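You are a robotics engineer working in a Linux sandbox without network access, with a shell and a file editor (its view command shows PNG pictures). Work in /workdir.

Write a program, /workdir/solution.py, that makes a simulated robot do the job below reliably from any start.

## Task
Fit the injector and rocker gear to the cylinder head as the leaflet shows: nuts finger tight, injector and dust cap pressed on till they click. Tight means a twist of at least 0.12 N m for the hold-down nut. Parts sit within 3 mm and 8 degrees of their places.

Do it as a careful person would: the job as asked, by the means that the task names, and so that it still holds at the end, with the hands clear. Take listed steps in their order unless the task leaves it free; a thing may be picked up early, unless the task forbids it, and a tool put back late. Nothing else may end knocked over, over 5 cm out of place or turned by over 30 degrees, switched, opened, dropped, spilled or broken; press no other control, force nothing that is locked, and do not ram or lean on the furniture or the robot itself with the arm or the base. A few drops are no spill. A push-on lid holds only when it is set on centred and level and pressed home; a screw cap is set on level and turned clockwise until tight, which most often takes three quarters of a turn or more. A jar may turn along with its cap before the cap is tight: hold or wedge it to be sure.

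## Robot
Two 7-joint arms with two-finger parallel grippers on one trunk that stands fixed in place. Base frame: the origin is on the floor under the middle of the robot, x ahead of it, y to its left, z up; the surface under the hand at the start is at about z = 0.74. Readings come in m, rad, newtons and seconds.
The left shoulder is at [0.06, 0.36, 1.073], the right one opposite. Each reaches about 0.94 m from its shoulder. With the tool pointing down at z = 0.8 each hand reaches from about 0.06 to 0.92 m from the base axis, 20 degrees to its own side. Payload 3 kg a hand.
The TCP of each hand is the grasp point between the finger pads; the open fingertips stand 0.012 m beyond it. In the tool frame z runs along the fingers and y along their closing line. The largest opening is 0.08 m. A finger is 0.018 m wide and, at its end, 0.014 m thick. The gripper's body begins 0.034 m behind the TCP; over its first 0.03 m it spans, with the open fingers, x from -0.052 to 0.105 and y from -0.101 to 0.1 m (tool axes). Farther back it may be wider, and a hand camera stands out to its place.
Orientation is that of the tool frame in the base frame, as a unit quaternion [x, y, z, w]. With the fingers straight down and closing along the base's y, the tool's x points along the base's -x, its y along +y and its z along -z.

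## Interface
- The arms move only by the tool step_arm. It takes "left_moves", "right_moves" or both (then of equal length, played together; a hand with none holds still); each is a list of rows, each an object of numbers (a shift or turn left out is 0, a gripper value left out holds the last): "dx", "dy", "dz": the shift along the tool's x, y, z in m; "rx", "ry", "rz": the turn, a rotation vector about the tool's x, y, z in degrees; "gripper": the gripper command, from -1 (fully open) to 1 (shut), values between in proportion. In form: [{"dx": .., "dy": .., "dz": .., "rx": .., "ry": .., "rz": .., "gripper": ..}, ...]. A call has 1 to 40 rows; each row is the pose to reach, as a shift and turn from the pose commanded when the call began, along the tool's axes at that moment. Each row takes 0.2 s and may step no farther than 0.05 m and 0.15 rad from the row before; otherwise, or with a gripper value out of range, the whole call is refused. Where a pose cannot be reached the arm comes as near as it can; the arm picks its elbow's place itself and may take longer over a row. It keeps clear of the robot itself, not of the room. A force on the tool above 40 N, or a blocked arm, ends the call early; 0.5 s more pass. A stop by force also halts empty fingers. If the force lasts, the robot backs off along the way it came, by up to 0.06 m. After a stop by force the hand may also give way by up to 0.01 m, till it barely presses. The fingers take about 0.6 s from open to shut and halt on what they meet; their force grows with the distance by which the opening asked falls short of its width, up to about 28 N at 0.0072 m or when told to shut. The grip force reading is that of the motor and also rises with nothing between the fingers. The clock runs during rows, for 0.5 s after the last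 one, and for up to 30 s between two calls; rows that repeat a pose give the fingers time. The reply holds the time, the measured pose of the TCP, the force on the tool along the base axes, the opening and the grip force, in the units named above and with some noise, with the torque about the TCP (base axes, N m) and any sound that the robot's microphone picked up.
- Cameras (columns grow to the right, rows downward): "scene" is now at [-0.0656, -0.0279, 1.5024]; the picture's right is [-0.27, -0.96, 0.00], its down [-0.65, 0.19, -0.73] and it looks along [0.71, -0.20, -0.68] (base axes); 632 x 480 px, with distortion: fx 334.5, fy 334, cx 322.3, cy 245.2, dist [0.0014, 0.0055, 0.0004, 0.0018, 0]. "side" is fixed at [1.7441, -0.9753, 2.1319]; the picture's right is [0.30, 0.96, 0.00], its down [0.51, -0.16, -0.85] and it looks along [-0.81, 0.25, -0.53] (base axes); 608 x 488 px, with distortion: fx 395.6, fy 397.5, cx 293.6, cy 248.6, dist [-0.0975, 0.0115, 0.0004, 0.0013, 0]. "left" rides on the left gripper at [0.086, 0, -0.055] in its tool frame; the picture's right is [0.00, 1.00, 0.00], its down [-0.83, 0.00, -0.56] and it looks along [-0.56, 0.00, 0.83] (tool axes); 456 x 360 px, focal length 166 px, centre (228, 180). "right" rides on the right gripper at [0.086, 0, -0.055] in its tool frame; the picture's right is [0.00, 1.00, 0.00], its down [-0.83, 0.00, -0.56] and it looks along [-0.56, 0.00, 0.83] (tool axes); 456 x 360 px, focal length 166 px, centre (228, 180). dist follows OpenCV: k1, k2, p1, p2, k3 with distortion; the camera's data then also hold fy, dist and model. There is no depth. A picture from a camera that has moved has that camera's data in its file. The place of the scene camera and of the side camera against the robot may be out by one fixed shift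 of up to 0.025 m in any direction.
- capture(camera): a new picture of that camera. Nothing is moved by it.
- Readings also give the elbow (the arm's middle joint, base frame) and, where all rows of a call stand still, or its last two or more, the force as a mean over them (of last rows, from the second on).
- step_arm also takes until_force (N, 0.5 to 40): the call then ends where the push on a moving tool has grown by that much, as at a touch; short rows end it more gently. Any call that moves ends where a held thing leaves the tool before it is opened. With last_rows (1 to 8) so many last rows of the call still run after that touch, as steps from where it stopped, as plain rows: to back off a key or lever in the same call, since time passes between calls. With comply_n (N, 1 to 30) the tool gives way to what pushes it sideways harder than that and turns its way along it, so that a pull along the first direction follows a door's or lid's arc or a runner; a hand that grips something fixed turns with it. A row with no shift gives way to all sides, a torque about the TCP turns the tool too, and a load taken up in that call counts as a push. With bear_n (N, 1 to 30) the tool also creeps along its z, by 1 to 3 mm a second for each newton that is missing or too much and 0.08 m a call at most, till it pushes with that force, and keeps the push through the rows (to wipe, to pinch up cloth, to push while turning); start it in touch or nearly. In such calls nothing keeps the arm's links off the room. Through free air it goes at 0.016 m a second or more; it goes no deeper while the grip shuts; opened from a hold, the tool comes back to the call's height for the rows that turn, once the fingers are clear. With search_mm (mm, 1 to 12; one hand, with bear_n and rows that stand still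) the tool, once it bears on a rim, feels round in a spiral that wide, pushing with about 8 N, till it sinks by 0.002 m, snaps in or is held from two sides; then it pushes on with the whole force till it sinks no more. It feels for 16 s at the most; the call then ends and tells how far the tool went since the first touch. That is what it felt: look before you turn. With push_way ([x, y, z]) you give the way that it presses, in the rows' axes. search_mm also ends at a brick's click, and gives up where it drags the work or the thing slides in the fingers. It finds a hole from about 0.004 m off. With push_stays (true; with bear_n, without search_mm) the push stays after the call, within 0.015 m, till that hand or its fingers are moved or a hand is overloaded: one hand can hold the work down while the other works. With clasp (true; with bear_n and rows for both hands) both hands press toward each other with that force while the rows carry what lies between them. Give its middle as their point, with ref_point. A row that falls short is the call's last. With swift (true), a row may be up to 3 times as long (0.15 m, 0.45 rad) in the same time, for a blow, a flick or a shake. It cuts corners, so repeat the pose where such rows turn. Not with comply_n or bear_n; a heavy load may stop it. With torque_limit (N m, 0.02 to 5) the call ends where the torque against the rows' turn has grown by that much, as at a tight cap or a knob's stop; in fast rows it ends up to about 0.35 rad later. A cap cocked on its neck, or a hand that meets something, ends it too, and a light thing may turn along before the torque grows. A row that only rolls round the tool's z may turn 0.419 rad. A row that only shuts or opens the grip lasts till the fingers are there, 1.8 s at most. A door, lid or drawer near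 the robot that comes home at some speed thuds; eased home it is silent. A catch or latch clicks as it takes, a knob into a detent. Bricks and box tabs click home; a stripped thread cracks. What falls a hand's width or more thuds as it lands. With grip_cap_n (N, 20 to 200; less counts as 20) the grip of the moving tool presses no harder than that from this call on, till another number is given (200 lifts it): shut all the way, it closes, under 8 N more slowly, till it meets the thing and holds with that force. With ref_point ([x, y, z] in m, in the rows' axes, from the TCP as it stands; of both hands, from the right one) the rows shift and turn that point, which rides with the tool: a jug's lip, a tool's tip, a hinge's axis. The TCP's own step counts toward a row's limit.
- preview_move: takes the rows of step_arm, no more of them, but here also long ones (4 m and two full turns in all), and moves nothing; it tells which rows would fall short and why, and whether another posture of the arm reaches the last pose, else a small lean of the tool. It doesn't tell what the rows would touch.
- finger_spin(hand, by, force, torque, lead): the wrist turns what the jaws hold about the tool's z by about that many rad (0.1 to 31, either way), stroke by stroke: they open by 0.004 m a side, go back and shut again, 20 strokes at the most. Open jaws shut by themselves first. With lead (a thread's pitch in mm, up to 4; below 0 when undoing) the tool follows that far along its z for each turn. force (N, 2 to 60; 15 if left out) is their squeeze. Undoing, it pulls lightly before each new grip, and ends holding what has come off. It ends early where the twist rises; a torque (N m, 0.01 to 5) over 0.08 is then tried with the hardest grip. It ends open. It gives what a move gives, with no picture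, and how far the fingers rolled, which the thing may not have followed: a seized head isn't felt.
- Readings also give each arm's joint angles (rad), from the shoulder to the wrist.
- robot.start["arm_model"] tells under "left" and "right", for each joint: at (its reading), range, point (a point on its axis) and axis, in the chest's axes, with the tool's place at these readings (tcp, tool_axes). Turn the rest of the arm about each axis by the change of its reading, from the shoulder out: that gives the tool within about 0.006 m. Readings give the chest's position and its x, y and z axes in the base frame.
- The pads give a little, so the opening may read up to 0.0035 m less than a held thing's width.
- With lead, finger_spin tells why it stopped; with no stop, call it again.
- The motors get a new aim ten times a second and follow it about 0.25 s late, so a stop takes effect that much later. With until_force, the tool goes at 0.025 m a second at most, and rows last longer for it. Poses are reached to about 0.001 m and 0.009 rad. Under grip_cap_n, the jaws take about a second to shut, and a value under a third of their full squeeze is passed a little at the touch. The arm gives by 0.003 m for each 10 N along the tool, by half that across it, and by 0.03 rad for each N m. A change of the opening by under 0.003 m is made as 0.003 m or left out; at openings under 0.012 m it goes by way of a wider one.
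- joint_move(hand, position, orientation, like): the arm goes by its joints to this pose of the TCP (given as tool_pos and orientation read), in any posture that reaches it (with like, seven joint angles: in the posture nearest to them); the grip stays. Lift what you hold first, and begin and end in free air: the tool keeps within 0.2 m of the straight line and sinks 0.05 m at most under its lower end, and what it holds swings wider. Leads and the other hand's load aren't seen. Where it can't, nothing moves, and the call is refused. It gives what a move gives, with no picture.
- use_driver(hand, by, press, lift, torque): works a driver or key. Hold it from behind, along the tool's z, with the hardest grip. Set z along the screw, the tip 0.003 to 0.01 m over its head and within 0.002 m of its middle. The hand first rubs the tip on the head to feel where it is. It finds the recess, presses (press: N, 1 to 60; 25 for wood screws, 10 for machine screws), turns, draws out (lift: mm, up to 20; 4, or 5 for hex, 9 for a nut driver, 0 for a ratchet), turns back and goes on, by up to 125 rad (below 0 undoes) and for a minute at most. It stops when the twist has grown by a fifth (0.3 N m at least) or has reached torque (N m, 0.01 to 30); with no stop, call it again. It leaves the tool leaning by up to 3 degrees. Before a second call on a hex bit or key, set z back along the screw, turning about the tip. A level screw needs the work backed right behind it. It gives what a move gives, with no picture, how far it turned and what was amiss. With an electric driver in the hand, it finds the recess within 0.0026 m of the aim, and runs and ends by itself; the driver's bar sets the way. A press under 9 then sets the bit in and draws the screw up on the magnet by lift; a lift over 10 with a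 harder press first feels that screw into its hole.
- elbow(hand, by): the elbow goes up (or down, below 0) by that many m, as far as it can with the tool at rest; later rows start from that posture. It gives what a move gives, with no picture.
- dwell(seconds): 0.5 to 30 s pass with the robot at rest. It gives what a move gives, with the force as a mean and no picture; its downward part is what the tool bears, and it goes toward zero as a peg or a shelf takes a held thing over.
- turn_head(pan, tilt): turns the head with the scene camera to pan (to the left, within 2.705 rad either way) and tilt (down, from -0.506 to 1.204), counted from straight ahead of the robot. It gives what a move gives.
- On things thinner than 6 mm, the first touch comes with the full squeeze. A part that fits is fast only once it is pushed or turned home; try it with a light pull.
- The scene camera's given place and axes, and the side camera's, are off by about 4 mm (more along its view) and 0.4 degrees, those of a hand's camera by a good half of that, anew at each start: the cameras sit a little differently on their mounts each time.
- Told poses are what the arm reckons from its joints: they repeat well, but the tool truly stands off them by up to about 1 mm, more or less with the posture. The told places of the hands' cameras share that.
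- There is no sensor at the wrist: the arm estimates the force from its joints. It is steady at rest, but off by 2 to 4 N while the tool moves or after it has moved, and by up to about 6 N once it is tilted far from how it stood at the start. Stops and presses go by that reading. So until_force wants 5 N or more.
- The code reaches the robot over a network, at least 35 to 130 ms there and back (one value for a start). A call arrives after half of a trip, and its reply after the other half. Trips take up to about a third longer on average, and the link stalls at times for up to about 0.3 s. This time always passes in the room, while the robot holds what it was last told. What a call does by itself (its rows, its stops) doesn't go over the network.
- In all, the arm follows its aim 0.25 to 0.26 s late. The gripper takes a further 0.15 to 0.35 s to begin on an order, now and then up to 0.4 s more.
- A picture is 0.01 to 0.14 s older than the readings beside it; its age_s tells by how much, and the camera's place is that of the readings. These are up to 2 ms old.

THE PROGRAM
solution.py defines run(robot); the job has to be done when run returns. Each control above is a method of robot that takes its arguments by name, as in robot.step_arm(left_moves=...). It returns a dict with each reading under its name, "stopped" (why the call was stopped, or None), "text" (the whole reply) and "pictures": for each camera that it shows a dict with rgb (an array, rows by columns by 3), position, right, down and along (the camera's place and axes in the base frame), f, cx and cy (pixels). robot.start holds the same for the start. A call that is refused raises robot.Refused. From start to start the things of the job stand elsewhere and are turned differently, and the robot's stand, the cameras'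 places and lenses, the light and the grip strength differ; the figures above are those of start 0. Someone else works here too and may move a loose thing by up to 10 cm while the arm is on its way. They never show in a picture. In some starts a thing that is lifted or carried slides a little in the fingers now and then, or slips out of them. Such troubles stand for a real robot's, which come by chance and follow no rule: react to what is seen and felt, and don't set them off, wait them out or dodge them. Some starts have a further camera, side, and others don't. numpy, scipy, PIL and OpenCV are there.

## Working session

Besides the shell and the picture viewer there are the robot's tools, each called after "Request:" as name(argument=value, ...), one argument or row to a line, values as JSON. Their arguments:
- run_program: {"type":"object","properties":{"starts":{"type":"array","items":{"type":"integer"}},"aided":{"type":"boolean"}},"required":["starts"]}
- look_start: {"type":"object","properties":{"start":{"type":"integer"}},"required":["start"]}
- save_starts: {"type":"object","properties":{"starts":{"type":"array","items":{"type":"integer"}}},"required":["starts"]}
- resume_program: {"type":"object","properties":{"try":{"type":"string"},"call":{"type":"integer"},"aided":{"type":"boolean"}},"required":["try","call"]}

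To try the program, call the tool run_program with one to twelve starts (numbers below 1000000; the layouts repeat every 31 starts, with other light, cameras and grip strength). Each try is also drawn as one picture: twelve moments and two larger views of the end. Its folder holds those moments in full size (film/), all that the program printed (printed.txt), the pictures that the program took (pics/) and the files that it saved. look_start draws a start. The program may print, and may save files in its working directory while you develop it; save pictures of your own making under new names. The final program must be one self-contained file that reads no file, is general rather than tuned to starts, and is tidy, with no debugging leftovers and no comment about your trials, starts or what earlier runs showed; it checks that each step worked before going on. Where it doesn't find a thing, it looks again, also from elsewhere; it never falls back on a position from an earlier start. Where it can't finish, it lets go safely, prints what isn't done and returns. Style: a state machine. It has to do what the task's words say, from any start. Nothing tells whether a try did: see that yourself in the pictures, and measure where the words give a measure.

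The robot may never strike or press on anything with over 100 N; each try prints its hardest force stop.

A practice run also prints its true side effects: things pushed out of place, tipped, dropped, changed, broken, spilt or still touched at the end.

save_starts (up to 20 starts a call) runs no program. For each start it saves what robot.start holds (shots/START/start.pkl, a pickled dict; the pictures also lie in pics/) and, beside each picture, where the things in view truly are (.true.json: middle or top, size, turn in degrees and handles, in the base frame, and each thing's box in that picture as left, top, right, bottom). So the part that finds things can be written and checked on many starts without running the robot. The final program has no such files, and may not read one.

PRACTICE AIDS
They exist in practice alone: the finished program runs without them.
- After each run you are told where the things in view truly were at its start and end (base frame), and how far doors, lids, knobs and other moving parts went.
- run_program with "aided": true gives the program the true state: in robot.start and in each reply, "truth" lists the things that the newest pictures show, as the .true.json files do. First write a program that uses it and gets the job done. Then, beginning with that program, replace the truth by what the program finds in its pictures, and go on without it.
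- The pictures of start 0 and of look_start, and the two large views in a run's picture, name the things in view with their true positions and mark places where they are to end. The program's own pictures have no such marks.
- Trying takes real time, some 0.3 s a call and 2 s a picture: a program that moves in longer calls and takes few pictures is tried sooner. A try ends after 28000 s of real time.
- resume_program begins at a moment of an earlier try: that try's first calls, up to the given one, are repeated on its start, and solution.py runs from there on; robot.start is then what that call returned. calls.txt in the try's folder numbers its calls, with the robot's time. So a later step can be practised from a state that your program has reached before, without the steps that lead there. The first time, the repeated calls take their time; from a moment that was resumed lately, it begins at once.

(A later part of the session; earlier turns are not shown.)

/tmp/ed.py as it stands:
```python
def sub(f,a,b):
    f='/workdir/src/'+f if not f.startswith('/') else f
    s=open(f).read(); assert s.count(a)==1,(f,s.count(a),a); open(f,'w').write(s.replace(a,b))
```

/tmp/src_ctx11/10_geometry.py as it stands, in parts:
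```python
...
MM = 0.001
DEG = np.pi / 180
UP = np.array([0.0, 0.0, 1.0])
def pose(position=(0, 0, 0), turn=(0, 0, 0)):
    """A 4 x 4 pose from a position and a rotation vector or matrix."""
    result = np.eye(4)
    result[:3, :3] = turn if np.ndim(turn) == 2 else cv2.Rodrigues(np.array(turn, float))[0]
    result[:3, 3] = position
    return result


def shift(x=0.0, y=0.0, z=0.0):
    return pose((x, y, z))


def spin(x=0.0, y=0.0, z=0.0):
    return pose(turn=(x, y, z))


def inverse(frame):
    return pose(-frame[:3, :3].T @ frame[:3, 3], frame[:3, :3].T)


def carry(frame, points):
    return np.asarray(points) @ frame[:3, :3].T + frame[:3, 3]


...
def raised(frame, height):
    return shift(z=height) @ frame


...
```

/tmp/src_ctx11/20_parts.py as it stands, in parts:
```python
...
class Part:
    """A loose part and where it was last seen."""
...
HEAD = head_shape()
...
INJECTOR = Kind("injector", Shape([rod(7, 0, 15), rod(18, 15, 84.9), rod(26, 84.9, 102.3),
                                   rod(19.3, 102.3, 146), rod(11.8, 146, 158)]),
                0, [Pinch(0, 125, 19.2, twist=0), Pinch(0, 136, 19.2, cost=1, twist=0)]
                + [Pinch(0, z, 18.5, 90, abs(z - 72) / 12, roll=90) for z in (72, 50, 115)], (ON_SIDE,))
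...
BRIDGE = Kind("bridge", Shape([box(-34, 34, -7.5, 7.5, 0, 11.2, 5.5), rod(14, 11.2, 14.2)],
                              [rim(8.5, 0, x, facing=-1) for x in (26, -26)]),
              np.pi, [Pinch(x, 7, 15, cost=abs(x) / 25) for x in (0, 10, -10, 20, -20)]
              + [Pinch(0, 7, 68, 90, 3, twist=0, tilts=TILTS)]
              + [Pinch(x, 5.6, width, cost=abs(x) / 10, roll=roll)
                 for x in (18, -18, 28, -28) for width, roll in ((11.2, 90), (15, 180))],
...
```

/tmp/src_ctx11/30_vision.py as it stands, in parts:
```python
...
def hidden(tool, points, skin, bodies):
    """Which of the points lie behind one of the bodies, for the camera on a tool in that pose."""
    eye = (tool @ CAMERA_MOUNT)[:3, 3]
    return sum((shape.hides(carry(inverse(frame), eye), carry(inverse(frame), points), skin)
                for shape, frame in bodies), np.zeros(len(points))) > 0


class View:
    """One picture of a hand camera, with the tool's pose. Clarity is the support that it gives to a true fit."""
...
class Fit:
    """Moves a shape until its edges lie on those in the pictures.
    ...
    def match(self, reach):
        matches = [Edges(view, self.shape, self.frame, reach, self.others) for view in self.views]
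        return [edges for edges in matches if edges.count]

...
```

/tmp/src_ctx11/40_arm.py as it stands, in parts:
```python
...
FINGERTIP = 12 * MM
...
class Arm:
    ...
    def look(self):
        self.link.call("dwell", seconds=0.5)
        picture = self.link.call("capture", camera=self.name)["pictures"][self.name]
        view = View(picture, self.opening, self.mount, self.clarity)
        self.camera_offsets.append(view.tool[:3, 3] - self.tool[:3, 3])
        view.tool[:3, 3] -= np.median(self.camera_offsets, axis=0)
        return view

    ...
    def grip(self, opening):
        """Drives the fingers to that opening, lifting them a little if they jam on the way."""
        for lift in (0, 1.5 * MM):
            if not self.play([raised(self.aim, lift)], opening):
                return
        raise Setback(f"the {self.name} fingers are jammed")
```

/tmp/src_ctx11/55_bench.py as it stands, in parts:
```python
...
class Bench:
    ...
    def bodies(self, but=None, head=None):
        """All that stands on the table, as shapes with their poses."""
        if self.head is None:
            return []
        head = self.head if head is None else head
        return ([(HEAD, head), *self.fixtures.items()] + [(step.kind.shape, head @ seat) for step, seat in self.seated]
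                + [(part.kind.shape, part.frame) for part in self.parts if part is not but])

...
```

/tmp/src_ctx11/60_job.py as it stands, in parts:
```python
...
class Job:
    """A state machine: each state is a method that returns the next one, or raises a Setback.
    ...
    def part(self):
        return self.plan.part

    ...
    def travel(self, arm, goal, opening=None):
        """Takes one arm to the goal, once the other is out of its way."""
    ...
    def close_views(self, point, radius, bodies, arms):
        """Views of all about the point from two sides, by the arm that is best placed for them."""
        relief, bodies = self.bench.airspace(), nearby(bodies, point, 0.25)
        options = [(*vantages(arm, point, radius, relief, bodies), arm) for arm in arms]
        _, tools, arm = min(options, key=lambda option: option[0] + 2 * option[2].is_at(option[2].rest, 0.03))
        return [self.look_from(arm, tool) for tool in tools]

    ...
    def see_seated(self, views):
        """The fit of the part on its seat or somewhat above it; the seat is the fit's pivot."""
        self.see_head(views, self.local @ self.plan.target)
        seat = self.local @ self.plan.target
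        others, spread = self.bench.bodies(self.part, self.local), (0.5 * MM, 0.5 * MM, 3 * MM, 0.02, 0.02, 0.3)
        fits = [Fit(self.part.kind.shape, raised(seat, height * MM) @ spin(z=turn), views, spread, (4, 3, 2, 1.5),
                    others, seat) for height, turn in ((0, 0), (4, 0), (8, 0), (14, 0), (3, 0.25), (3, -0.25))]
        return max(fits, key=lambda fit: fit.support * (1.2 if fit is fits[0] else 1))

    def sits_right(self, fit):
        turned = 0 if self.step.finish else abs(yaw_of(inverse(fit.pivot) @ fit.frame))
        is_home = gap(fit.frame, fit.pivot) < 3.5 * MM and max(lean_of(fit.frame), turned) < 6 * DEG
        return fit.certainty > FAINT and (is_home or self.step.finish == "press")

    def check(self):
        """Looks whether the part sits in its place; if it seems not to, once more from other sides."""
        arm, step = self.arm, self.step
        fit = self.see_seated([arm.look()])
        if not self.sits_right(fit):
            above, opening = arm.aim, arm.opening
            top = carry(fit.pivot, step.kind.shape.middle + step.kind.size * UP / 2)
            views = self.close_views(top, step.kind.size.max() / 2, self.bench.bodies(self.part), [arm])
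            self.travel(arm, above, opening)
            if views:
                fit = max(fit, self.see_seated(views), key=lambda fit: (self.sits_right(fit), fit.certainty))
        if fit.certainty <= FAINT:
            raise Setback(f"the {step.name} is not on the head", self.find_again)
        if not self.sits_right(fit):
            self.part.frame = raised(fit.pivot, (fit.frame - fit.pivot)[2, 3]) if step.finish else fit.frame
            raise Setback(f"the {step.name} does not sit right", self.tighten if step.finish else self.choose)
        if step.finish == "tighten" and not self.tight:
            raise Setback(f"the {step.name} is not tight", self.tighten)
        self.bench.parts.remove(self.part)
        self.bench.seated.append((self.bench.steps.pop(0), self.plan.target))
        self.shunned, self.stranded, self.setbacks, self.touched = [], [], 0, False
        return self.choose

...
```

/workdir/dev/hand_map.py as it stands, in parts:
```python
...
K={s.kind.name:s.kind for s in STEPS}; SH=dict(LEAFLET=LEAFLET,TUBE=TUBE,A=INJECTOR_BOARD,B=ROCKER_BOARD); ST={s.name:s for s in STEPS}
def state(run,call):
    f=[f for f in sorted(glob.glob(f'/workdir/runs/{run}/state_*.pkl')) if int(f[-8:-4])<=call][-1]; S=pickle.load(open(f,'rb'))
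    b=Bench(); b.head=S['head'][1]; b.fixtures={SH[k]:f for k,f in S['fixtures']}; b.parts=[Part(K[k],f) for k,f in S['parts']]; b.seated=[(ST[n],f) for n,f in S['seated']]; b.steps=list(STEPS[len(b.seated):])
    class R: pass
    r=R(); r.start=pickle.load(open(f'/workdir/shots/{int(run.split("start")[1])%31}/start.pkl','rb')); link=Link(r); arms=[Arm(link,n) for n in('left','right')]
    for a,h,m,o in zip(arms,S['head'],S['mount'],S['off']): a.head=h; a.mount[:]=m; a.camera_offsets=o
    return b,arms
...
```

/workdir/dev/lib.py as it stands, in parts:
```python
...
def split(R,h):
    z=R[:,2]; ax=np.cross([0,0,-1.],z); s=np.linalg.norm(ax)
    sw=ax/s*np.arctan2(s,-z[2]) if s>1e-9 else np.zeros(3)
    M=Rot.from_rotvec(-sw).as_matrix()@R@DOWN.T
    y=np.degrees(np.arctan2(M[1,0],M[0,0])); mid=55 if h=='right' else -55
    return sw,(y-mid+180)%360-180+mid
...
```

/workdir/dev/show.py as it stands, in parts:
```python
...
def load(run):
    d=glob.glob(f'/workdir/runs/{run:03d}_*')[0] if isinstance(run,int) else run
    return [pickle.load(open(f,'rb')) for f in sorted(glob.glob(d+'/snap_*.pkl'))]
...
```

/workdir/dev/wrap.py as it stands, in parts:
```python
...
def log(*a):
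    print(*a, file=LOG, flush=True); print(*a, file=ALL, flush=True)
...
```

```bash
cd /workdir && cat > /tmp/e2.py <<'E'
exec(open('/tmp/ed.py').read())
sub('60_job.py','''        fits = [Fit(self.part.kind.shape, raised(seat, height * MM) @ spin(z=turn), views, spread, (4, 3, 2, 1.5),
                    others, seat) for height, turn in ((0, 0), (4, 0), (8, 0), (14, 0), (3, 0.25), (3, -0.25))]
''','''        starts = [shift(z=height * MM) for height in (0, 4, 8, 14)]
        starts += [shift(z=3 * MM) @ spin(z=turn) for turn in (0.25, -0.25)]
        starts += [shift(along * MM, 0, 5 * MM) for along in (4, -4) if self.part.kind is BRIDGE]
        fits = [Fit(self.part.kind.shape, seat @ start, views, spread, (4, 3, 2, 1.5), others, seat)
                for start in starts]
''')
sub('60_job.py','''        """Looks whether the part sits in its place; if it seems not to, once more from other sides."""
        arm, step = self.arm, self.step
        fit = self.see_seated([arm.look()])
        if not self.sits_right(fit):
            above, opening = arm.aim, arm.opening
            top = carry(fit.pivot, step.kind.shape.middle + step.kind.size * UP / 2)
            views = self.close_views(top, step.kind.size.max() / 2, self.bench.bodies(self.part), [arm])
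            self.travel(arm, above, opening)
            if views:
                fit = max(fit, self.see_seated(views), key=lambda fit: (self.sits_right(fit), fit.certainty))
''','''        """Looks whether the part sits in its place; also from other sides, if in doubt or if no stud guides it."""
        arm, step = self.arm, self.step
        views = [arm.look()]
        fit = self.see_seated(views)
        if step.kind is BRIDGE or not self.sits_right(fit):
            above, opening = arm.aim, arm.opening
            top = carry(fit.pivot, step.kind.shape.middle + step.kind.size * UP / 2)
            views += self.close_views(top, step.kind.size.max() / 2, self.bench.bodies(self.part), [arm])
            self.travel(arm, above, opening)
            fit = self.see_seated(views)
''')
E
python3 /tmp/e2.py; cat dev/chaos.py; cat src/37_locate.py
```

```text
# ======================= dev only: drops parts on purpose, to exercise the recovery
import random
ODDS = {'injector': 0.6, 'clamp': 0.5, 'nut': 0.35, 'bridge': 0.45, 'pedestal': 0.8, 'long rocker': 0.6, 'short rocker': 0.6, 'dust cap': 0.6}
DECIDED = set(); RNG = [None]
_play = Arm.play
def play(self, poses, opening=None, **options):
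    job = JOB[0]
    if job and job.held is not None and self is job.arm and STATE[0] in ('align', 'set_down') and not options and len(poses) > 3 and job.step.name not in DECIDED:
        DECIDED.add(job.step.name)
        if RNG[0] is None: RNG[0] = random.Random(str(job.link.robot.start['left_tool_pos']) + str(job.link.robot.start['pictures']['left']['rgb'].sum()))
        if RNG[0].random() < ODDS[job.step.kind.name]:
            k = RNG[0].randint(1, min(3 if job.step.kind is INJECTOR else 6, len(poses) - 2))
            _play(self, poses[:k], opening)
            _play(self, poses[k:k + 2], min(job.plan.grip.width + 16 * MM, WIDEST))
            log('  CHAOS dropped', job.step.name, 'at', (self.tool[:3, 3] - job.bench.head[:3, 3]) * 1000)
            raise Setback('dropped on purpose')
    return _play(self, poses, opening, **options)
Arm.play = play


LOOSE = (4 * MM, 4 * MM, 3 * MM, 0.15, 0.15, 0.2)
LEANING = (4 * MM, 4 * MM, 1 * MM, 0.02, 0.02, 0.2)
LEVEL = (4 * MM, 4 * MM, 0.4 * MM, 0.002, 0.002, 0.2)
JOGS = [np.r_[x, y, 0, 0, 0, 0.04 * (-1) ** k] for k, (x, y) in enumerate(circle(3.5 * MM, corners=6))]
JOLTS = [np.r_[0, 0, 0, x, y, 0] for x, y in circle(0.15, corners=6)] + [2 * jog for jog in JOGS]
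FLOORS = (TABLE, TABLE + BOARD)
LOOKALIKES = ((INJECTOR,), (PEDESTAL,), (CLAMP,), (LONG_ROCKER, SHORT_ROCKER), (BRIDGE,), (NUT, CAP))


def lookalikes(kind):
    return next(kinds for kinds in LOOKALIKES if kind in kinds)


def nearby(bodies, point, radius):
    return [(shape, frame) for shape, frame in bodies if shape.distance(carry(inverse(frame), [point]))[0] < radius]


def screens(bodies):
    """The bodies as they hide or mimic loose parts, which may lie on the boards."""
    return [(MARKS.get(shape, shape), frame) for shape, frame in bodies]


def yellow_outline(view, point):
    """The convex outline of the yellow patch that lies nearest to the point in a picture."""
    pixel = view.project(point)
    radius = int(28 * MM * view.focal / np.linalg.norm(view.camera[:3, 3] - point))
    corner = np.round(pixel).astype(int) - radius
    if not view.shows(point[None])[0]:
        return None
    patch = cv2.getRectSubPix(view.smooth, (2 * radius + 1,) * 2, (corner + radius).astype(float))
    tint = np.log((patch[..., 1] + 12) / (patch[..., 2] + 12))
    ground = np.percentile(np.r_[tint[0], tint[-1], tint[:, 0], tint[:, -1]], 75)
    contrast = np.percentile(tint, 97) - ground
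    yellow = (tint > ground + max(0.35 * contrast, 0.12)).astype(np.uint8)
    outlines = [cv2.convexHull(contour)[:, 0] + corner
                for contour in cv2.findContours(yellow, cv2.RETR_EXTERNAL, cv2.CHAIN_APPROX_NONE)[0]]
    outlines = [outline.astype(np.float32) for outline in outlines]
    return min((outline for outline in outlines if cv2.contourArea(outline) > (0.35 * radius) ** 2),
               key=lambda outline: np.linalg.norm(centroid(outline) - pixel), default=None)


def centroid(outline):
    moments = cv2.moments(outline)
    return np.array([moments["m10"], moments["m01"]]) / moments["m00"]


def crossing(lines, height, firmly):
    """The point nearest to the lines of sight, held to about that height."""
    firmness = np.diag([1e-6, 1e-6, firmly]) + sum(np.eye(3) - np.outer(ray, ray) for _, ray in lines)
    return np.linalg.solve(firmness, firmly * height * UP + sum(eye - ray * (ray @ eye) for eye, ray in lines))


def settled(kind, frame, relief, margin=0):
    """The pose in which a part comes to rest if it is let down from the given one."""
    centre = carry(frame, kind.centre)
    points = carry(frame, kind.skin) - centre
    clearances = points[:, 2] - relief.heights(points + centre, margin)
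    rest = linprog((1, 0, 0), -np.c_[np.ones(len(points)), points[:, :2]], clearances,
                   bounds=((None, None), (-0.25, 0.25), (-0.25, 0.25))).x
    return pose((*centre[:2], rest[0]), (rest[2], -rest[1], 0)) @ shift(*-centre) @ frame


class Scene:
    """Close views of a place, with what is known to stand about it."""

    def __init__(self, views, point, bodies):
        self.views, self.point, self.bodies, self.screens = views, point, nearby(bodies, point, 0.15), screens(bodies)
        self.ground = Relief([body for body in self.bodies if body[0] in (HEAD, LEAFLET, *BOARDS)], guarded=False)

    def fit(self, kind, frame, spread, reaches):
        return Fit(kind.shape, frame, self.views, spread, reaches, self.bodies)

    def credit(self, kind, fit):
        """The merit of a fit; less if it floats over the ground or sinks into it, none if it is buried."""
        skin = carry(fit.frame, kind.skin)
        floating, sinking = self.ground.headroom(skin, 3), -self.ground.headroom(skin, -3)
        fault = max(floating, sinking, 1 * MM) - 1 * MM
        return min(fit.merit, fit.merit * (sinking < 15 * MM) / (1 + (fault / (3 * MM)) ** 2))

    def at_rest(self, kind, free):
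        """The credit and the fit of the part as it would settle, unless the free fit is clearly better."""
        options = [(0.8 * self.credit(kind, free), free)]
        for aside, margin in ((0, 0), (0, -3), (-2 * MM, 0), (2 * MM, 0))[:2 if kind.is_small else 4]:
            frame = settled(kind, free.frame @ shift(y=aside), self.ground, margin)
            rest = self.fit(kind, frame, LEVEL if lean_of(frame) < 0.01 else LEANING, (2.5, 2, 1.5))
            options.append((self.credit(kind, rest), rest))
        return max(options, key=lambda option: option[0])

    def follow(self, part):
        """The fit of a part that is thought to lie as it did."""
        kind, reaches = part.kind, (part.kind.reaches[0] + 2, *part.kind.reaches, 1.5)
        if part.in_tube:
            return self.fit(kind, part.frame, (3 * MM, 3 * MM, 1.5 * MM, 0.02, 0.02, 1e-4), reaches)
        spread = LEVEL if lean_of(part.frame) < 0.01 else LEANING
        return self.at_rest(kind, self.fit(kind, part.frame, spread, reaches))[1]

    def recognise(self, kinds, fallen, hunches=()):
        """Which of the kinds lies here, and the fit that tells how. Fallen gives the odds of a fall."""
        guesses = (self.small_guesses if kinds[0].is_small else self.large_guesses)(kinds, fallen)
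        fits = [(odds, kind, self.fit(kind, frame, spread, kind.reaches))
                for kind, frame, spread, odds in (*guesses, *hunches) if odds]
        rough, best = [], (0, None, None)
        for odds, kind, fit in sorted(fits, key=lambda option: -option[0] * self.credit(*option[1:])):
            if not any(same is kind and is_near(other.frame, fit.frame, 0.7 * MM, 0.03) for _, same, other in rough):
                rough.append((odds, kind, fit))
        standing = [option for option in rough[4:] if lean_of(option[2].frame) < 0.3]
        for odds, kind, fit in rough[:4] + standing[:2]:
            credit, fit = self.at_rest(kind, self.jogged(kind, fit, bool(fallen) and not kind.is_small))
            if credit * odds > best[0]:
                best = (credit * odds, kind, fit)
        return best[1:]

    def jogged(self, kind, fit, tumbled):
        """The best of a fit and of others that start a little off it, since it may hang on the wrong edges."""
        for _ in range(1 + 3 * tumbled):
            last, middle = fit, pose(carry(fit.frame, kind.shape.middle))
            fits = [self.fit(kind, nudged(middle, jog) @ inverse(middle) @ fit.frame, fit.spread, reaches)
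                    for jogs, reaches in ((JOGS, (3, 2)), (JOLTS * tumbled, (7, 4, 2))) for jog in jogs]
            fit = max(fit, *fits, key=functools.partial(self.credit, kind))
            if fit.merit < last.merit + 5:
                break
        return fit

    def small_guesses(self, kinds, fallen):
        """The ways in which a nut or a cap may stand, lie or lean on an edge."""
        outlines = [(view, yellow_outline(view, self.point)) for view in self.views]
        lines = [(view.camera[:3, 3], view.rays(centroid(outline))[0])
                 for view, outline in outlines if outline is not None]
        if not lines:
            return
        middle, headings = crossing(lines, self.point[2], 0.02), range(0, 360, 30)
        at_edge = np.ptp(self.ground.heights(middle + np.c_[circle(10 * MM), np.zeros(32)])) > 3 * MM
        for kind in kinds:
            leans = [(0, 0, 1.0), (180, 0, fallen / 1.2)] + [(33, heading, float(at_edge)) for heading in headings]
            leans += [(103 if kind is NUT else 90, heading, fallen) for heading in headings]
            for (lean, heading, odds), turn in itertools.product(leans, (0, 20, 40) if kind is NUT else (0,)):
                attitude = spin(z=heading * DEG) @ spin(x=lean * DEG) @ spin(z=turn * DEG) @ shift(*-kind.shape.middle)
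                height = middle[2] - self.ground.headroom(middle + carry(attitude, kind.skin) * (0.7, 0.7, 1), 0)
                spread = (*LEANING[:3], *LOOSE[3:]) if lean % 180 else LEVEL
                yield kind, pose(crossing(lines, height, 100)) @ attitude, spread, odds

    def large_guesses(self, kinds, fallen):
        """The ways in which one of the larger parts may lie, by the outlines that show."""
        atlas = Atlas(self.views, self.screens, self.point[:2], (0.05, 0.05), 0.085, 1.5 * MM)
        for rank, attitude in enumerate(kinds[0].attitudes[:None if fallen else 1]):
            frames = [frame for kind in kinds for frame in atlas.outlines(
                kind.shape, kind.headings(attitude, 6 * DEG), 2 if rank else 3, attitude, FLOORS)]
            for kind, frame in itertools.product(kinds, frames):
                middle = pose(carry(frame, kind.shape.middle))
                starts = [frame] + [middle @ spin(z=np.pi) @ inverse(middle) @ frame] * (attitude is not UPRIGHT)
                for start in starts + [settled(kind, start, self.ground) for start in starts]:
                    yield kind, start, LOOSE, fallen if rank else 1.0


def calibrated_head(head, views):
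    """Fits the mount of the camera that took the views, together with the head's pose."""
    mount, results = views[0].mount, []
    for offset in np.vstack([np.zeros(3), 4 * MM * np.eye(3), -4 * MM * np.eye(3)]):
        mount[:] = shift(*offset) @ CAMERA_MOUNT
        fit = Fit(HEAD, head, views, (5 * MM, 5 * MM, 0.5 * MM, 0.001, 0.001, 0.03),
                  (10, 8, 6, 4, 3, 2, 1.5, 1.5), mount_spread=(3 * MM,) * 3 + (0.005,) * 3)
        results.append((fit.support, fit.frame, mount.copy()))
    support, head, mount[:] = max(results, key=lambda result: result[0])
    return head, support
```

```bash
cd /workdir && cat > dev/t_held.py <<'E'
# replays see_held on logged episodes; usage: t_held.py part/of variant-file
exec(open('/workdir/dev/hand_map.py').read())
import re,types
TN={'injector':'new injector','clamp':'injector clamp','nut':'hold-down nut','bridge':'valve bridge','pedestal':'rocker pedestal','long rocker':'long rocker arm','short rocker':'short rocker arm','dust cap':'dust cap'}
def episodes(run):
    L=open(f'/workdir/runs/{run}/log.txt').read().split('\n'); F=pickle.load(open(f'/workdir/runs/{run}/fits.pkl','rb')); ep=None
    for l in L:
        m=re.match(r'== inspect .*#(\d+) .*pitch (\S+) x (\S+) depth (\S+) open .* seat (\w+)',l)
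        if m: ep=dict(call=int(m[1]),x=float(m[3]),depth=float(m[4])*MM,views=[],run=run) if m[5]=='True' else None
        if ep is None: continue
        m=re.match(r'  see_held (.*?) v\[(\d+)\] sup \S+ (SLID)? change \[(.*?)\]\[(.*?)\]',l)
        if m:
            k=int(m[2]); f=[x for x in F if x[0]==m[1] and x[1]==[k]][0]
            if not ep['views']:
                ep['kind']=K[m[1]]; ep['held']=inverse(f[3][0][0])@f[2]@inverse(pose(np.array(m[4].split(),float)*MM,np.array(m[5].split(),float)*DEG))
            ep['views'].append((k,f[3][0]))
        if l.startswith('== insert'):
            if ep['views']: yield ep
            ep=None
        if l.startswith(('== push_out','== recover')): ep=None
if __name__=='__main__':
    part,of=map(int,sys.argv[1].split('/')); out=[]
    V={}; exec(open(sys.argv[2]).read())
    runs=[r.split('/')[-2] for r in sorted(glob.glob('/workdir/runs/0*/fits.pkl')) if int(r.split('/')[-2][:3]) in (22,23,24,25,26,29)]
    for run in runs[part::of]:
        for ep in episodes(run):
            if ep['kind'] is INJECTOR: continue
            b,arms=state(run,ep['call']); views=[]
            for k,(tool,mount) in ep['views']:
                d=pickle.load(open(f'/workdir/runs/{run}/snap_{k:03d}.pkl','rb')); a=arms[d['cam']=='right']
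                v=View(pic(d),d[d['cam']+'_width'],mount,0.65); v.tool=tool; views.append(v)
            T=[t for t in d.get('truth',[]) if t['name']==TN[ep['kind'].name]]
            if not T: continue
            kind=ep['kind']; w=d[d['cam']+'_width']; pinch=min((p for p in kind.pinches if p.firm),key=lambda p:abs(p.width-w))
            res={}
            for name,fn in V.items():
                j=Job.__new__(Job); j.check_grip=lambda:None; j.held=ep['held'].copy()
                j.plan=types.SimpleNamespace(part=Part(kind,np.eye(4)),arm=types.SimpleNamespace(head=a.head,opening=w),origin=np.eye(4),gripped=ep['held'],grip=types.SimpleNamespace(depth=ep['depth'],width=pinch.width,pinch=pinch))
                for v in views: fn(j,v)
                c=carry(views[-1].tool@j.held,kind.shape.middle); t=min(T,key=lambda t:np.linalg.norm(c-t['centre'])); res[name]=(c-t['centre'])*1000
            out.append((run,ep['views'][0][0],kind.name,res))
    pickle.dump(out,open(f'/tmp/held_{part}.pkl','wb'))
E
cat > /tmp/var.py <<'E'
def make(nominal=False,sx=1.5,bias=1.25,nbias=1.25,slides=(0,3),tight=(1,0.3)):
    def see_held(self,view):
        kind, frame = self.part.kind, view.tool @ self.held
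        if hidden(view.tool, carry(frame, kind.skin), 1 * MM, [(HEAD, self.arm.head)]).mean() > 0.25: return
        pivot = view.tool @ shift(z=FINGERTIP - self.plan.grip.depth)
        spread = (tight[0] * MM, 1 * MM, tight[1] * MM, 0.005, 0.02 if kind.is_small else 0.05, 0.02)
        fits = [(bias,Fit(kind.shape, frame, [view], spread, (4, 3, 2, 1.5), pivot=pivot))]
        if nominal: fits.append((nbias,Fit(kind.shape, view.tool@self.plan.gripped, [view], spread, (4, 3, 2, 1.5), pivot=pivot)))
        twists = (0.12, -0.12, 0.24, -0.24, 0.4, -0.4) * (abs(self.arm.opening - self.plan.grip.width) > 1.2 * MM)
        starts = [(slide*MM, turn, 0) for slide in slides for turn in (0, 0.1, -0.1)]
        for slide, turn, twist in starts + [(0, 0, twist) for twist in twists]:
            start = raised(pivot @ spin(0, turn, twist) @ inverse(pivot) @ frame, -slide)
            fits.append((1,Fit(kind.shape, start, [view], (sx * MM, 0.5 * MM, 2 * MM, 0.02, 0.1, 0.06 if twist else 0.02),(6, 4, 3, 2, 1.5), pivot=pivot)))
        fit = max(fits, key=lambda f: f[1].support*f[0])[1]
        self.held = inverse(view.tool) @ fit.frame
    return see_held
V['none']=lambda j,v:None
V['base']=make()
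V['nominal']=make(True)
V['sx.4']=make(sx=0.4)
V['nom sx.4']=make(True,sx=0.4,slides=(0,3,6))
V['nom sx.4 t.5']=make(True,sx=0.4,slides=(0,3,6),tight=(0.5,0.3))
E
cat > /tmp/heldsum.py <<'E'
import pickle,numpy as np,glob
out=sum((pickle.load(open(f,'rb')) for f in glob.glob('/tmp/held_?.pkl')),[])
names=list(out[0][3]); print(len(out))
for kind in sorted({o[2] for o in out}):
    print(kind,sum(o[2]==kind for o in out))
    for n in names:
        E=np.array([o[3][n] for o in out if o[2]==kind]); xy=np.linalg.norm(E[:,:2],axis=1); z=np.abs(E[:,2])
        print(f'   {n:14s} xy med {np.median(xy):.2f} p90 {np.percentile(xy,90):.1f} >2: {(xy>2).sum():2d} >3: {(xy>3).sum():2d} | z med {np.median(z):.2f} p90 {np.percentile(z,90):.1f} >2.5: {(z>2.5).sum():2d}')
E
export OMP_NUM_THREADS=1; (timeout 570 python3 dev/t_held.py 0/2 /tmp/var.py & timeout 570 python3 dev/t_held.py 1/2 /tmp/var.py; wait) 2>&1 | tail; python3 /tmp/heldsum.py
```

```text
472
bridge 106
   none           xy med 0.66 p90 1.2 >2:  1 >3:  0 | z med 0.38 p90 1.0 >2.5:  2
   base           xy med 0.95 p90 1.8 >2:  7 >3:  0 | z med 0.41 p90 1.2 >2.5:  0
   nominal        xy med 1.00 p90 1.7 >2:  5 >3:  0 | z med 0.43 p90 1.2 >2.5:  0
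   sx.4           xy med 0.94 p90 1.8 >2:  7 >3:  0 | z med 0.41 p90 1.3 >2.5:  1
   nom sx.4       xy med 1.00 p90 1.7 >2:  5 >3:  0 | z med 0.43 p90 1.2 >2.5:  0
   nom sx.4 t.5   xy med 0.78 p90 1.4 >2:  1 >3:  0 | z med 0.43 p90 1.2 >2.5:  0
clamp 58
   none           xy med 0.65 p90 1.2 >2:  3 >3:  1 | z med 0.49 p90 2.9 >2.5:  7
   base           xy med 0.66 p90 1.5 >2:  1 >3:  0 | z med 0.37 p90 0.9 >2.5:  0
   nominal        xy med 0.64 p90 1.3 >2:  0 >3:  0 | z med 0.34 p90 0.9 >2.5:  0
   sx.4           xy med 0.62 p90 1.5 >2:  1 >3:  0 | z med 0.34 p90 0.8 >2.5:  0
   nom sx.4       xy med 0.61 p90 1.3 >2:  0 >3:  0 | z med 0.32 p90 0.8 >2.5:  0
   nom sx.4 t.5   xy med 0.59 p90 1.2 >2:  0 >3:  0 | z med 0.29 p90 0.8 >2.5:  0
dust cap 36
   none           xy med 0.60 p90 1.4 >2:  1 >3:  0 | z med 0.54 p90 1.2 >2.5:  1
   base           xy med 1.32 p90 2.2 >2:  5 >3:  1 | z med 0.75 p90 1.6 >2.5:  0
   nominal        xy med 1.22 p90 2.2 >2:  6 >3:  1 | z med 0.71 p90 1.6 >2.5:  0
   sx.4           xy med 1.15 p90 2.0 >2:  2 >3:  0 | z med 0.56 p90 1.2 >2.5:  0
   nom sx.4       xy med 1.09 p90 2.0 >2:  3 >3:  0 | z med 0.56 p90 1.2 >2.5:  0
   nom sx.4 t.5   xy med 0.94 p90 1.6 >2:  2 >3:  0 | z med 0.49 p90 1.0 >2.5:  0
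long rocker 45
   none           xy med 0.68 p90 1.2 >2:  3 >3:  1 | z med 0.64 p90 2.7 >2.5:  7
   base           xy med 0.82 p90 1.8 >2:  4 >3:  1 | z med 0.65 p90 1.5 >2.5:  0
   nominal        xy med 0.82 p90 1.8 >2:  4 >3:  1 | z med 0.59 p90 1.4 >2.5:  0
   sx.4           xy med 0.78 p90 2.1 >2:  5 >3:  1 | z med 0.65 p90 1.5 >2.5:  0
   nom sx.4       xy med 0.78 p90 2.1 >2:  5 >3:  1 | z med 0.57 p90 1.5 >2.5:  0
   nom sx.4 t.5   xy med 0.76 p90 1.9 >2:  5 >3:  0 | z med 0.64 p90 1.5 >2.5:  0
nut 138
   none           xy med 0.67 p90 1.3 >2:  2 >3:  0 | z med 0.44 p90 1.3 >2.5:  3
   base           xy med 0.67 p90 1.3 >2:  1 >3:  0 | z med 0.39 p90 1.1 >2.5:  0
   nominal        xy med 0.66 p90 1.4 >2:  2 >3:  0 | z med 0.42 p90 1.1 >2.5:  0
   sx.4           xy med 0.63 p90 1.4 >2:  1 >3:  0 | z med 0.39 p90 1.1 >2.5:  0
   nom sx.4       xy med 0.65 p90 1.5 >2:  2 >3:  0 | z med 0.39 p90 1.1 >2.5:  0
   nom sx.4 t.5   xy med 0.62 p90 1.3 >2:  2 >3:  0 | z med 0.37 p90 1.0 >2.5:  0
pedestal 46
   none           xy med 0.78 p90 1.4 >2:  3 >3:  0 | z med 0.47 p90 1.9 >2.5:  3
   base           xy med 0.81 p90 1.8 >2:  2 >3:  0 | z med 0.47 p90 1.1 >2.5:  1
   nominal        xy med 0.81 p90 1.6 >2:  2 >3:  0 | z med 0.47 p90 1.1 >2.5:  1
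   sx.4           xy med 0.81 p90 1.8 >2:  2 >3:  0 | z med 0.47 p90 1.1 >2.5:  1
   nom sx.4       xy med 0.81 p90 1.6 >2:  2 >3:  0 | z med 0.47 p90 1.1 >2.5:  2
   nom sx.4 t.5   xy med 0.81 p90 1.6 >2:  2 >3:  0 | z med 0.47 p90 1.1 >2.5:  2
short rocker 43
   none           xy med 0.73 p90 1.1 >2:  0 >3:  0 | z med 0.45 p90 1.8 >2.5:  3
   base           xy med 0.81 p90 1.4 >2:  2 >3:  0 | z med 0.49 p90 1.1 >2.5:  1
   nominal        xy med 0.74 p90 1.2 >2:  0 >3:  0 | z med 0.49 p90 1.1 >2.5:  0
   sx.4           xy med 0.79 p90 1.3 >2:  1 >3:  0 | z med 0.49 p90 1.1 >2.5:  0
   nom sx.4       xy med 0.72 p90 1.2 >2:  0 >3:  0 | z med 0.54 p90 1.1 >2.5:  0
   nom sx.4 t.5   xy med 0.70 p90 1.1 >2:  0 >3:  0 | z med 0.54 p90 1.1 >2.5:  0
```

```bash
cd /workdir && sed -i "s/            if ep\['kind'\] is INJECTOR: continue\n//" dev/t_held.py && python3 - <<'E'
s=open('/workdir/dev/t_held.py').read().replace("            if ep['kind'] is INJECTOR: continue\n","").replace("in (22,23,24,25,26,29)","in (22,23,24,25,26,29,30,31,32)")
open('/workdir/dev/t_held.py','w').write(s)
E
cat > /tmp/var.py <<'E'
def make(nominal=False,sx=1.5,bias=1.25,nbias=1.25,slides=(0,3),tight=(1,0.3),level=False,loose=None,sy=1,rot=0.05):
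    def see_held(self,view):
        kind, frame = self.part.kind, view.tool @ self.held
        if hidden(view.tool, carry(frame, kind.skin), 1 * MM, [(HEAD, self.arm.head)]).mean() > 0.25: return
        pivot = view.tool @ shift(z=FINGERTIP - self.plan.grip.depth)
        if level: pivot=pivot@spin(y=np.arctan2(-pivot[2,0],-pivot[2,2]))
        spread = (tight[0] * MM, sy * MM, tight[1] * MM, 0.005, 0.02 if kind.is_small else rot, 0.02)
        fits = [(bias,Fit(kind.shape, frame, [view], spread, (4, 3, 2, 1.5), pivot=pivot))]
        if nominal: fits.append((nbias,Fit(kind.shape, view.tool@self.plan.gripped, [view], spread, (4, 3, 2, 1.5), pivot=pivot)))
        twists = (0.12, -0.12, 0.24, -0.24, 0.4, -0.4) * (abs(self.arm.opening - self.plan.grip.width) > 1.2 * MM)
        starts = [(slide*MM, turn, 0) for slide in slides for turn in (0, 0.1, -0.1)]
        for slide, turn, twist in starts + [(0, 0, twist) for twist in twists]:
            start = raised(pivot @ spin(0, turn, twist) @ inverse(pivot) @ frame, -slide)
            fits.append((1,Fit(kind.shape, start, [view], (sx * MM, 0.5 * MM, 2 * MM, 0.02, 0.1, 0.06 if twist else 0.02),(6, 4, 3, 2, 1.5), pivot=pivot)))
        if loose: fits.append((loose,Fit(kind.shape, frame, [view], (2 * MM, 0.5 * MM, 0.5 * MM, 0.02, 0.1, 0.02),(6, 4, 3, 2, 1.5), pivot=pivot)))
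        fit = max(fits, key=lambda f: f[1].support*f[0])[1]
        self.held = inverse(view.tool) @ fit.frame
    return see_held
V['none']=lambda j,v:None
V['base']=make()
V['A .4 .5']=make(True,sx=0.4,slides=(0,3,6),tight=(0.5,0.3),level=True)
V['B .2 .25']=make(True,sx=0.2,slides=(0,3,6),tight=(0.25,0.3),level=True)
V['C B+loose']=make(True,sx=0.2,slides=(0,3,6),tight=(0.25,0.3),level=True,loose=0.95)
V['D B sy.5']=make(True,sx=0.2,slides=(0,3,6),tight=(0.25,0.3),level=True,sy=0.4)
V['E B rot']=make(True,sx=0.2,slides=(0,3,6),tight=(0.25,0.3),level=True,rot=0.02)
E
export OMP_NUM_THREADS=1; (timeout 1500 python3 dev/t_held.py 0/2 /tmp/var.py & timeout 1500 python3 dev/t_held.py 1/2 /tmp/var.py; wait) 2>&1 | tail; python3 /tmp/heldsum.py
```

```text
Still running in the background as job /tmp/bash_jobs.1000/7d95747c445a (pid 20220).
```

```bash
cat /tmp/bash_jobs.1000/7d95747c445a/stdout
```

```text
677
bridge 138
   none           xy med 0.72 p90 1.2 >2:  3 >3:  0 | z med 0.38 p90 1.0 >2.5:  2
   base           xy med 0.96 p90 1.9 >2: 11 >3:  1 | z med 0.41 p90 1.2 >2.5:  0
   A .4 .5        xy med 0.78 p90 1.5 >2:  4 >3:  0 | z med 0.45 p90 1.3 >2.5:  0
   B .2 .25       xy med 0.71 p90 1.3 >2:  4 >3:  0 | z med 0.55 p90 1.4 >2.5:  0
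   C B+loose      xy med 0.71 p90 1.3 >2:  4 >3:  0 | z med 0.54 p90 1.4 >2.5:  0
   D B sy.5       xy med 0.69 p90 1.3 >2:  2 >3:  0 | z med 0.52 p90 1.4 >2.5:  0
   E B rot        xy med 0.72 p90 1.3 >2:  4 >3:  0 | z med 0.53 p90 1.4 >2.5:  0
clamp 76
   none           xy med 0.65 p90 1.3 >2:  4 >3:  1 | z med 0.51 p90 2.8 >2.5:  9
   base           xy med 0.68 p90 1.6 >2:  3 >3:  0 | z med 0.42 p90 0.9 >2.5:  1
   A .4 .5        xy med 0.64 p90 1.2 >2:  1 >3:  0 | z med 0.32 p90 0.9 >2.5:  1
   B .2 .25       xy med 0.61 p90 1.2 >2:  1 >3:  0 | z med 0.35 p90 1.0 >2.5:  1
   C B+loose      xy med 0.61 p90 1.2 >2:  1 >3:  0 | z med 0.35 p90 0.9 >2.5:  1
   D B sy.5       xy med 0.61 p90 1.2 >2:  1 >3:  0 | z med 0.36 p90 1.0 >2.5:  1
   E B rot        xy med 0.58 p90 1.2 >2:  1 >3:  0 | z med 0.37 p90 1.0 >2.5:  1
dust cap 47
   none           xy med 0.70 p90 1.4 >2:  1 >3:  0 | z med 0.51 p90 1.2 >2.5:  1
   base           xy med 1.16 p90 2.1 >2:  5 >3:  1 | z med 0.72 p90 1.5 >2.5:  0
   A .4 .5        xy med 0.89 p90 1.6 >2:  2 >3:  0 | z med 0.48 p90 1.0 >2.5:  0
   B .2 .25       xy med 0.84 p90 1.3 >2:  2 >3:  0 | z med 0.36 p90 0.9 >2.5:  0
   C B+loose      xy med 1.00 p90 2.1 >2:  6 >3:  0 | z med 0.49 p90 1.1 >2.5:  1
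   D B sy.5       xy med 0.69 p90 1.3 >2:  1 >3:  0 | z med 0.38 p90 0.9 >2.5:  0
   E B rot        xy med 0.84 p90 1.3 >2:  2 >3:  0 | z med 0.36 p90 0.9 >2.5:  0
injector 62
   none           xy med 0.77 p90 19.9 >2: 12 >3: 11 | z med 0.70 p90 3.0 >2.5:  8
   base           xy med 0.88 p90 3.0 >2: 11 >3:  6 | z med 0.46 p90 1.6 >2.5:  5
   A .4 .5        xy med 0.79 p90 3.0 >2: 12 >3:  6 | z med 0.51 p90 1.3 >2.5:  4
   B .2 .25       xy med 0.75 p90 3.1 >2: 11 >3:  7 | z med 0.61 p90 1.4 >2.5:  4
   C B+loose      xy med 0.75 p90 3.1 >2: 11 >3:  7 | z med 0.61 p90 1.4 >2.5:  4
   D B sy.5       xy med 0.75 p90 3.2 >2: 11 >3:  7 | z med 0.61 p90 1.4 >2.5:  4
   E B rot        xy med 0.73 p90 3.1 >2: 11 >3:  7 | z med 0.63 p90 1.4 >2.5:  4
long rocker 58
   none           xy med 0.71 p90 1.4 >2:  4 >3:  2 | z med 0.63 p90 2.7 >2.5:  9
   base           xy med 0.87 p90 2.5 >2:  9 >3:  3 | z med 0.65 p90 1.4 >2.5:  0
   A .4 .5        xy med 0.86 p90 2.2 >2:  9 >3:  1 | z med 0.64 p90 1.4 >2.5:  0
   B .2 .25       xy med 0.86 p90 1.6 >2:  4 >3:  1 | z med 0.55 p90 1.2 >2.5:  0
   C B+loose      xy med 0.86 p90 1.6 >2:  4 >3:  1 | z med 0.55 p90 1.2 >2.5:  0
   D B sy.5       xy med 0.85 p90 1.6 >2:  4 >3:  1 | z med 0.54 p90 1.2 >2.5:  0
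   E B rot        xy med 0.84 p90 1.6 >2:  4 >3:  1 | z med 0.55 p90 1.2 >2.5:  0
nut 181
   none           xy med 0.67 p90 1.3 >2:  2 >3:  0 | z med 0.40 p90 1.3 >2.5:  4
   base           xy med 0.66 p90 1.4 >2:  1 >3:  0 | z med 0.39 p90 1.0 >2.5:  0
   A .4 .5        xy med 0.62 p90 1.4 >2:  3 >3:  1 | z med 0.37 p90 1.0 >2.5:  1
   B .2 .25       xy med 0.60 p90 1.2 >2:  3 >3:  1 | z med 0.37 p90 1.0 >2.5:  1
   C B+loose      xy med 0.60 p90 1.2 >2:  1 >3:  0 | z med 0.36 p90 0.9 >2.5:  0
   D B sy.5       xy med 0.59 p90 1.2 >2:  3 >3:  1 | z med 0.37 p90 1.0 >2.5:  1
   E B rot        xy med 0.60 p90 1.2 >2:  3 >3:  1 | z med 0.37 p90 1.0 >2.5:  1
pedestal 59
   none           xy med 0.85 p90 1.7 >2:  4 >3:  0 | z med 0.46 p90 1.8 >2.5:  4
   base           xy med 0.84 p90 1.8 >2:  4 >3:  0 | z med 0.47 p90 1.1 >2.5:  1
   A .4 .5        xy med 0.85 p90 1.7 >2:  4 >3:  0 | z med 0.46 p90 1.0 >2.5:  2
   B .2 .25       xy med 0.77 p90 1.6 >2:  4 >3:  0 | z med 0.43 p90 0.9 >2.5:  1
   C B+loose      xy med 0.77 p90 1.6 >2:  4 >3:  0 | z med 0.43 p90 0.9 >2.5:  1
   D B sy.5       xy med 0.79 p90 1.6 >2:  4 >3:  0 | z med 0.43 p90 0.9 >2.5:  1
   E B rot        xy med 0.79 p90 1.6 >2:  4 >3:  0 | z med 0.43 p90 0.9 >2.5:  1
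short rocker 56
   none           xy med 0.72 p90 1.1 >2:  0 >3:  0 | z med 0.45 p90 1.7 >2.5:  4
   base           xy med 0.80 p90 1.4 >2:  2 >3:  0 | z med 0.43 p90 1.1 >2.5:  1
   A .4 .5        xy med 0.70 p90 1.1 >2:  0 >3:  0 | z med 0.43 p90 1.0 >2.5:  0
   B .2 .25       xy med 0.63 p90 1.0 >2:  0 >3:  0 | z med 0.45 p90 1.1 >2.5:  0
   C B+loose      xy med 0.63 p90 1.0 >2:  0 >3:  0 | z med 0.45 p90 1.1 >2.5:  0
   D B sy.5       xy med 0.63 p90 1.0 >2:  0 >3:  0 | z med 0.46 p90 1.1 >2.5:  0
   E B rot        xy med 0.64 p90 1.0 >2:  0 >3:  0 | z med 0.51 p90 1.1 >2.5:  0
```

```bash
cd /workdir && python3 - <<'E'
import pickle,numpy as np,glob
np.set_printoptions(precision=1,suppress=True)
out=sum((pickle.load(open(f,'rb')) for f in glob.glob('/tmp/held_?.pkl')),[])
for o in out:
    e=o[3]['D B sy.5']
    if np.linalg.norm(e[:2])>2 or abs(e[2])>2.5: print(o[0],o[1],o[2],*(f'{n[:4]}{o[3][n]}' for n in ('none','base','C B+loose','D B sy.5')))
E
```

```text
022_start107 130 pedestal none[ 1.  -1.8  0.2] base[ 0.5 -2.  -0.1] C B+[ 0.5 -2.  -0.1] D B [ 0.5 -2.  -0.1]
022_start107 136 long rocker none[ 0.6 -3.  -1.7] base[ 0.1 -2.6 -1. ] C B+[ 0.2 -2.6 -1. ] D B [ 0.2 -2.6 -1. ]
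024_start164 70 bridge none[ 0.1 -2.3  0.8] base[ 0.5 -1.3  1.5] C B+[ 0.3 -2.2  1.3] D B [ 0.2 -2.2  1.3]
024_start169 114 pedestal none[-2.1 -0.8  2.1] base[-2.5 -0.6  1.3] C B+[-2.5 -0.7  1.3] D B [-2.5 -0.7  1.3]
024_start169 179 dust cap none[ 1.6  1.3 -0.5] base[ 1.   2.  -0.3] C B+[ 1.   1.9 -0.2] D B [ 1.2  1.7 -0.2]
025_start191 107 nut none[-1.2  1.7 -0.1] base[-1.5  1.2 -0.2] C B+[-1.6  1.4 -0.1] D B [-1.5  1.4 -0.1]
025_start206 50 injector none[-0.6  0.7  1.3] base[-2.   2.2  1.3] C B+[-1.9  2.1  1.2] D B [-1.8  1.9  1.1]
026_start205 103 nut none[ 1.2  1.4 -0.2] base[ 0.6  0.5 -0.7] C B+[ 0.6  0.6 -0.8] D B [ 2.6  4.  -5.4]
030_start225 113 pedestal none[0.2 1.9 0.1] base[-0.   2.2  0.5] C B+[-0.1  2.   0.4] D B [-0.1  2.   0.4]
030_start225 123 long rocker none[2.9 1.4 1.8] base[4.1 1.  0.3] C B+[ 3.5  1.4 -1.1] D B [ 3.5  1.4 -1.1]
031_start224 59 clamp none[ 2.1  0.  -1. ] base[ 2.2  0.8 -1.6] C B+[ 2.1  0.8 -1.5] D B [ 2.1  0.8 -1.5]
031_start229 123 injector none[-6.3 23.3 -3.4] base[-5.1 22.4 -2.9] C B+[-5.2 22.7 -3.2] D B [-5.2 22.6 -3.1]
032_start224 178 long rocker none[ 1.   0.9 -0.1] base[ 1.9  1.6 -0.1] C B+[1.2 1.6 0.1] D B [1.3 1.6 0.1]
032_start230 53 injector none[-11.6  20.8   3. ] base[-10.   20.8   2.4] C B+[-10.   20.7   2.3] D B [-10.   20.8   2.4]
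032_start235 53 injector none[-6.3  9.6  2.9] base[-0.5  0.8  0.4] C B+[-1.1  2.   1.4] D B [-1.1  2.   1.4]
032_start239 117 injector none[-19.9  35.6  18.1] base[-20.9  35.7  17.2] C B+[-20.3  35.   17.5] D B [-20.2  35.1  17.5]
024_start155 112 nut none[-1.9 -1.7 -0.3] base[-0.6 -0.7  0.5] C B+[-0.3 -0.2 -0. ] D B [-1.6 -1.9 -0.3]
025_start201 42 injector none[-0.9  2.9  0. ] base[-0.6  2.9  0.2] C B+[-0.6  2.7  0. ] D B [-0.6  2.7 -0. ]
025_start205 91 long rocker none[ 2.3 -0.8  3.6] base[ 0.1 -0.  -0.3] C B+[ 2.6 -0.2  0.4] D B [ 2.6 -0.2  0.4]
026_start207 42 injector none[-17.1 -32.5 -18.2] base[-14.8 -27.  -23.4] C B+[-17.  -33.6 -32.4] D B [-17.3 -33.8 -32.4]
026_start216 80 pedestal none[ 0.4  0.4 -0.2] base[ 0.7  0.9 -2.4] C B+[ 0.6  0.9 -2.6] D B [ 0.6  0.9 -2.7]
031_start226 77 injector none[-4.1  5.8 -1.2] base[-2.   2.1 -0.8] C B+[-2.2  2.3 -0.9] D B [-2.2  2.3 -0.9]
031_start226 116 bridge none[1.9 0.8 0.1] base[2.8 1.  0.9] C B+[ 2.1  0.9 -2.4] D B [2.  0.9 0.9]
031_start230 57 injector none[-24.5 -35.8  -3.4] base[ -9.8 -19.2  -6.5] C B+[ -9.7 -16.9  -5. ] D B [ -9.7 -17.   -5. ]
031_start232 150 pedestal none[ 0.3 -2.   0.4] base[-0.3 -2.6  0.5] C B+[-0.3 -2.5  0.4] D B [-0.3 -2.5  0.4]
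032_start229 101 injector none[-3.1  5.7  0.7] base[-1.6  2.1  0.5] C B+[-1.7  2.2  0.5] D B [-1.7  2.3  0.5]
032_start233 151 clamp none[ 0.3  0.3 -9.1] base[  1.8   0.2 -10.2] C B+[ 0.5  0.8 -8.7] D B [ 0.3  0.2 -9.2]
032_start240 61 injector none[-16.5  29.7  10.2] base[-12.9  28.3   8.5] C B+[-5.2 12.  -0.4] D B [-5.4 12.4 -0.3]
```

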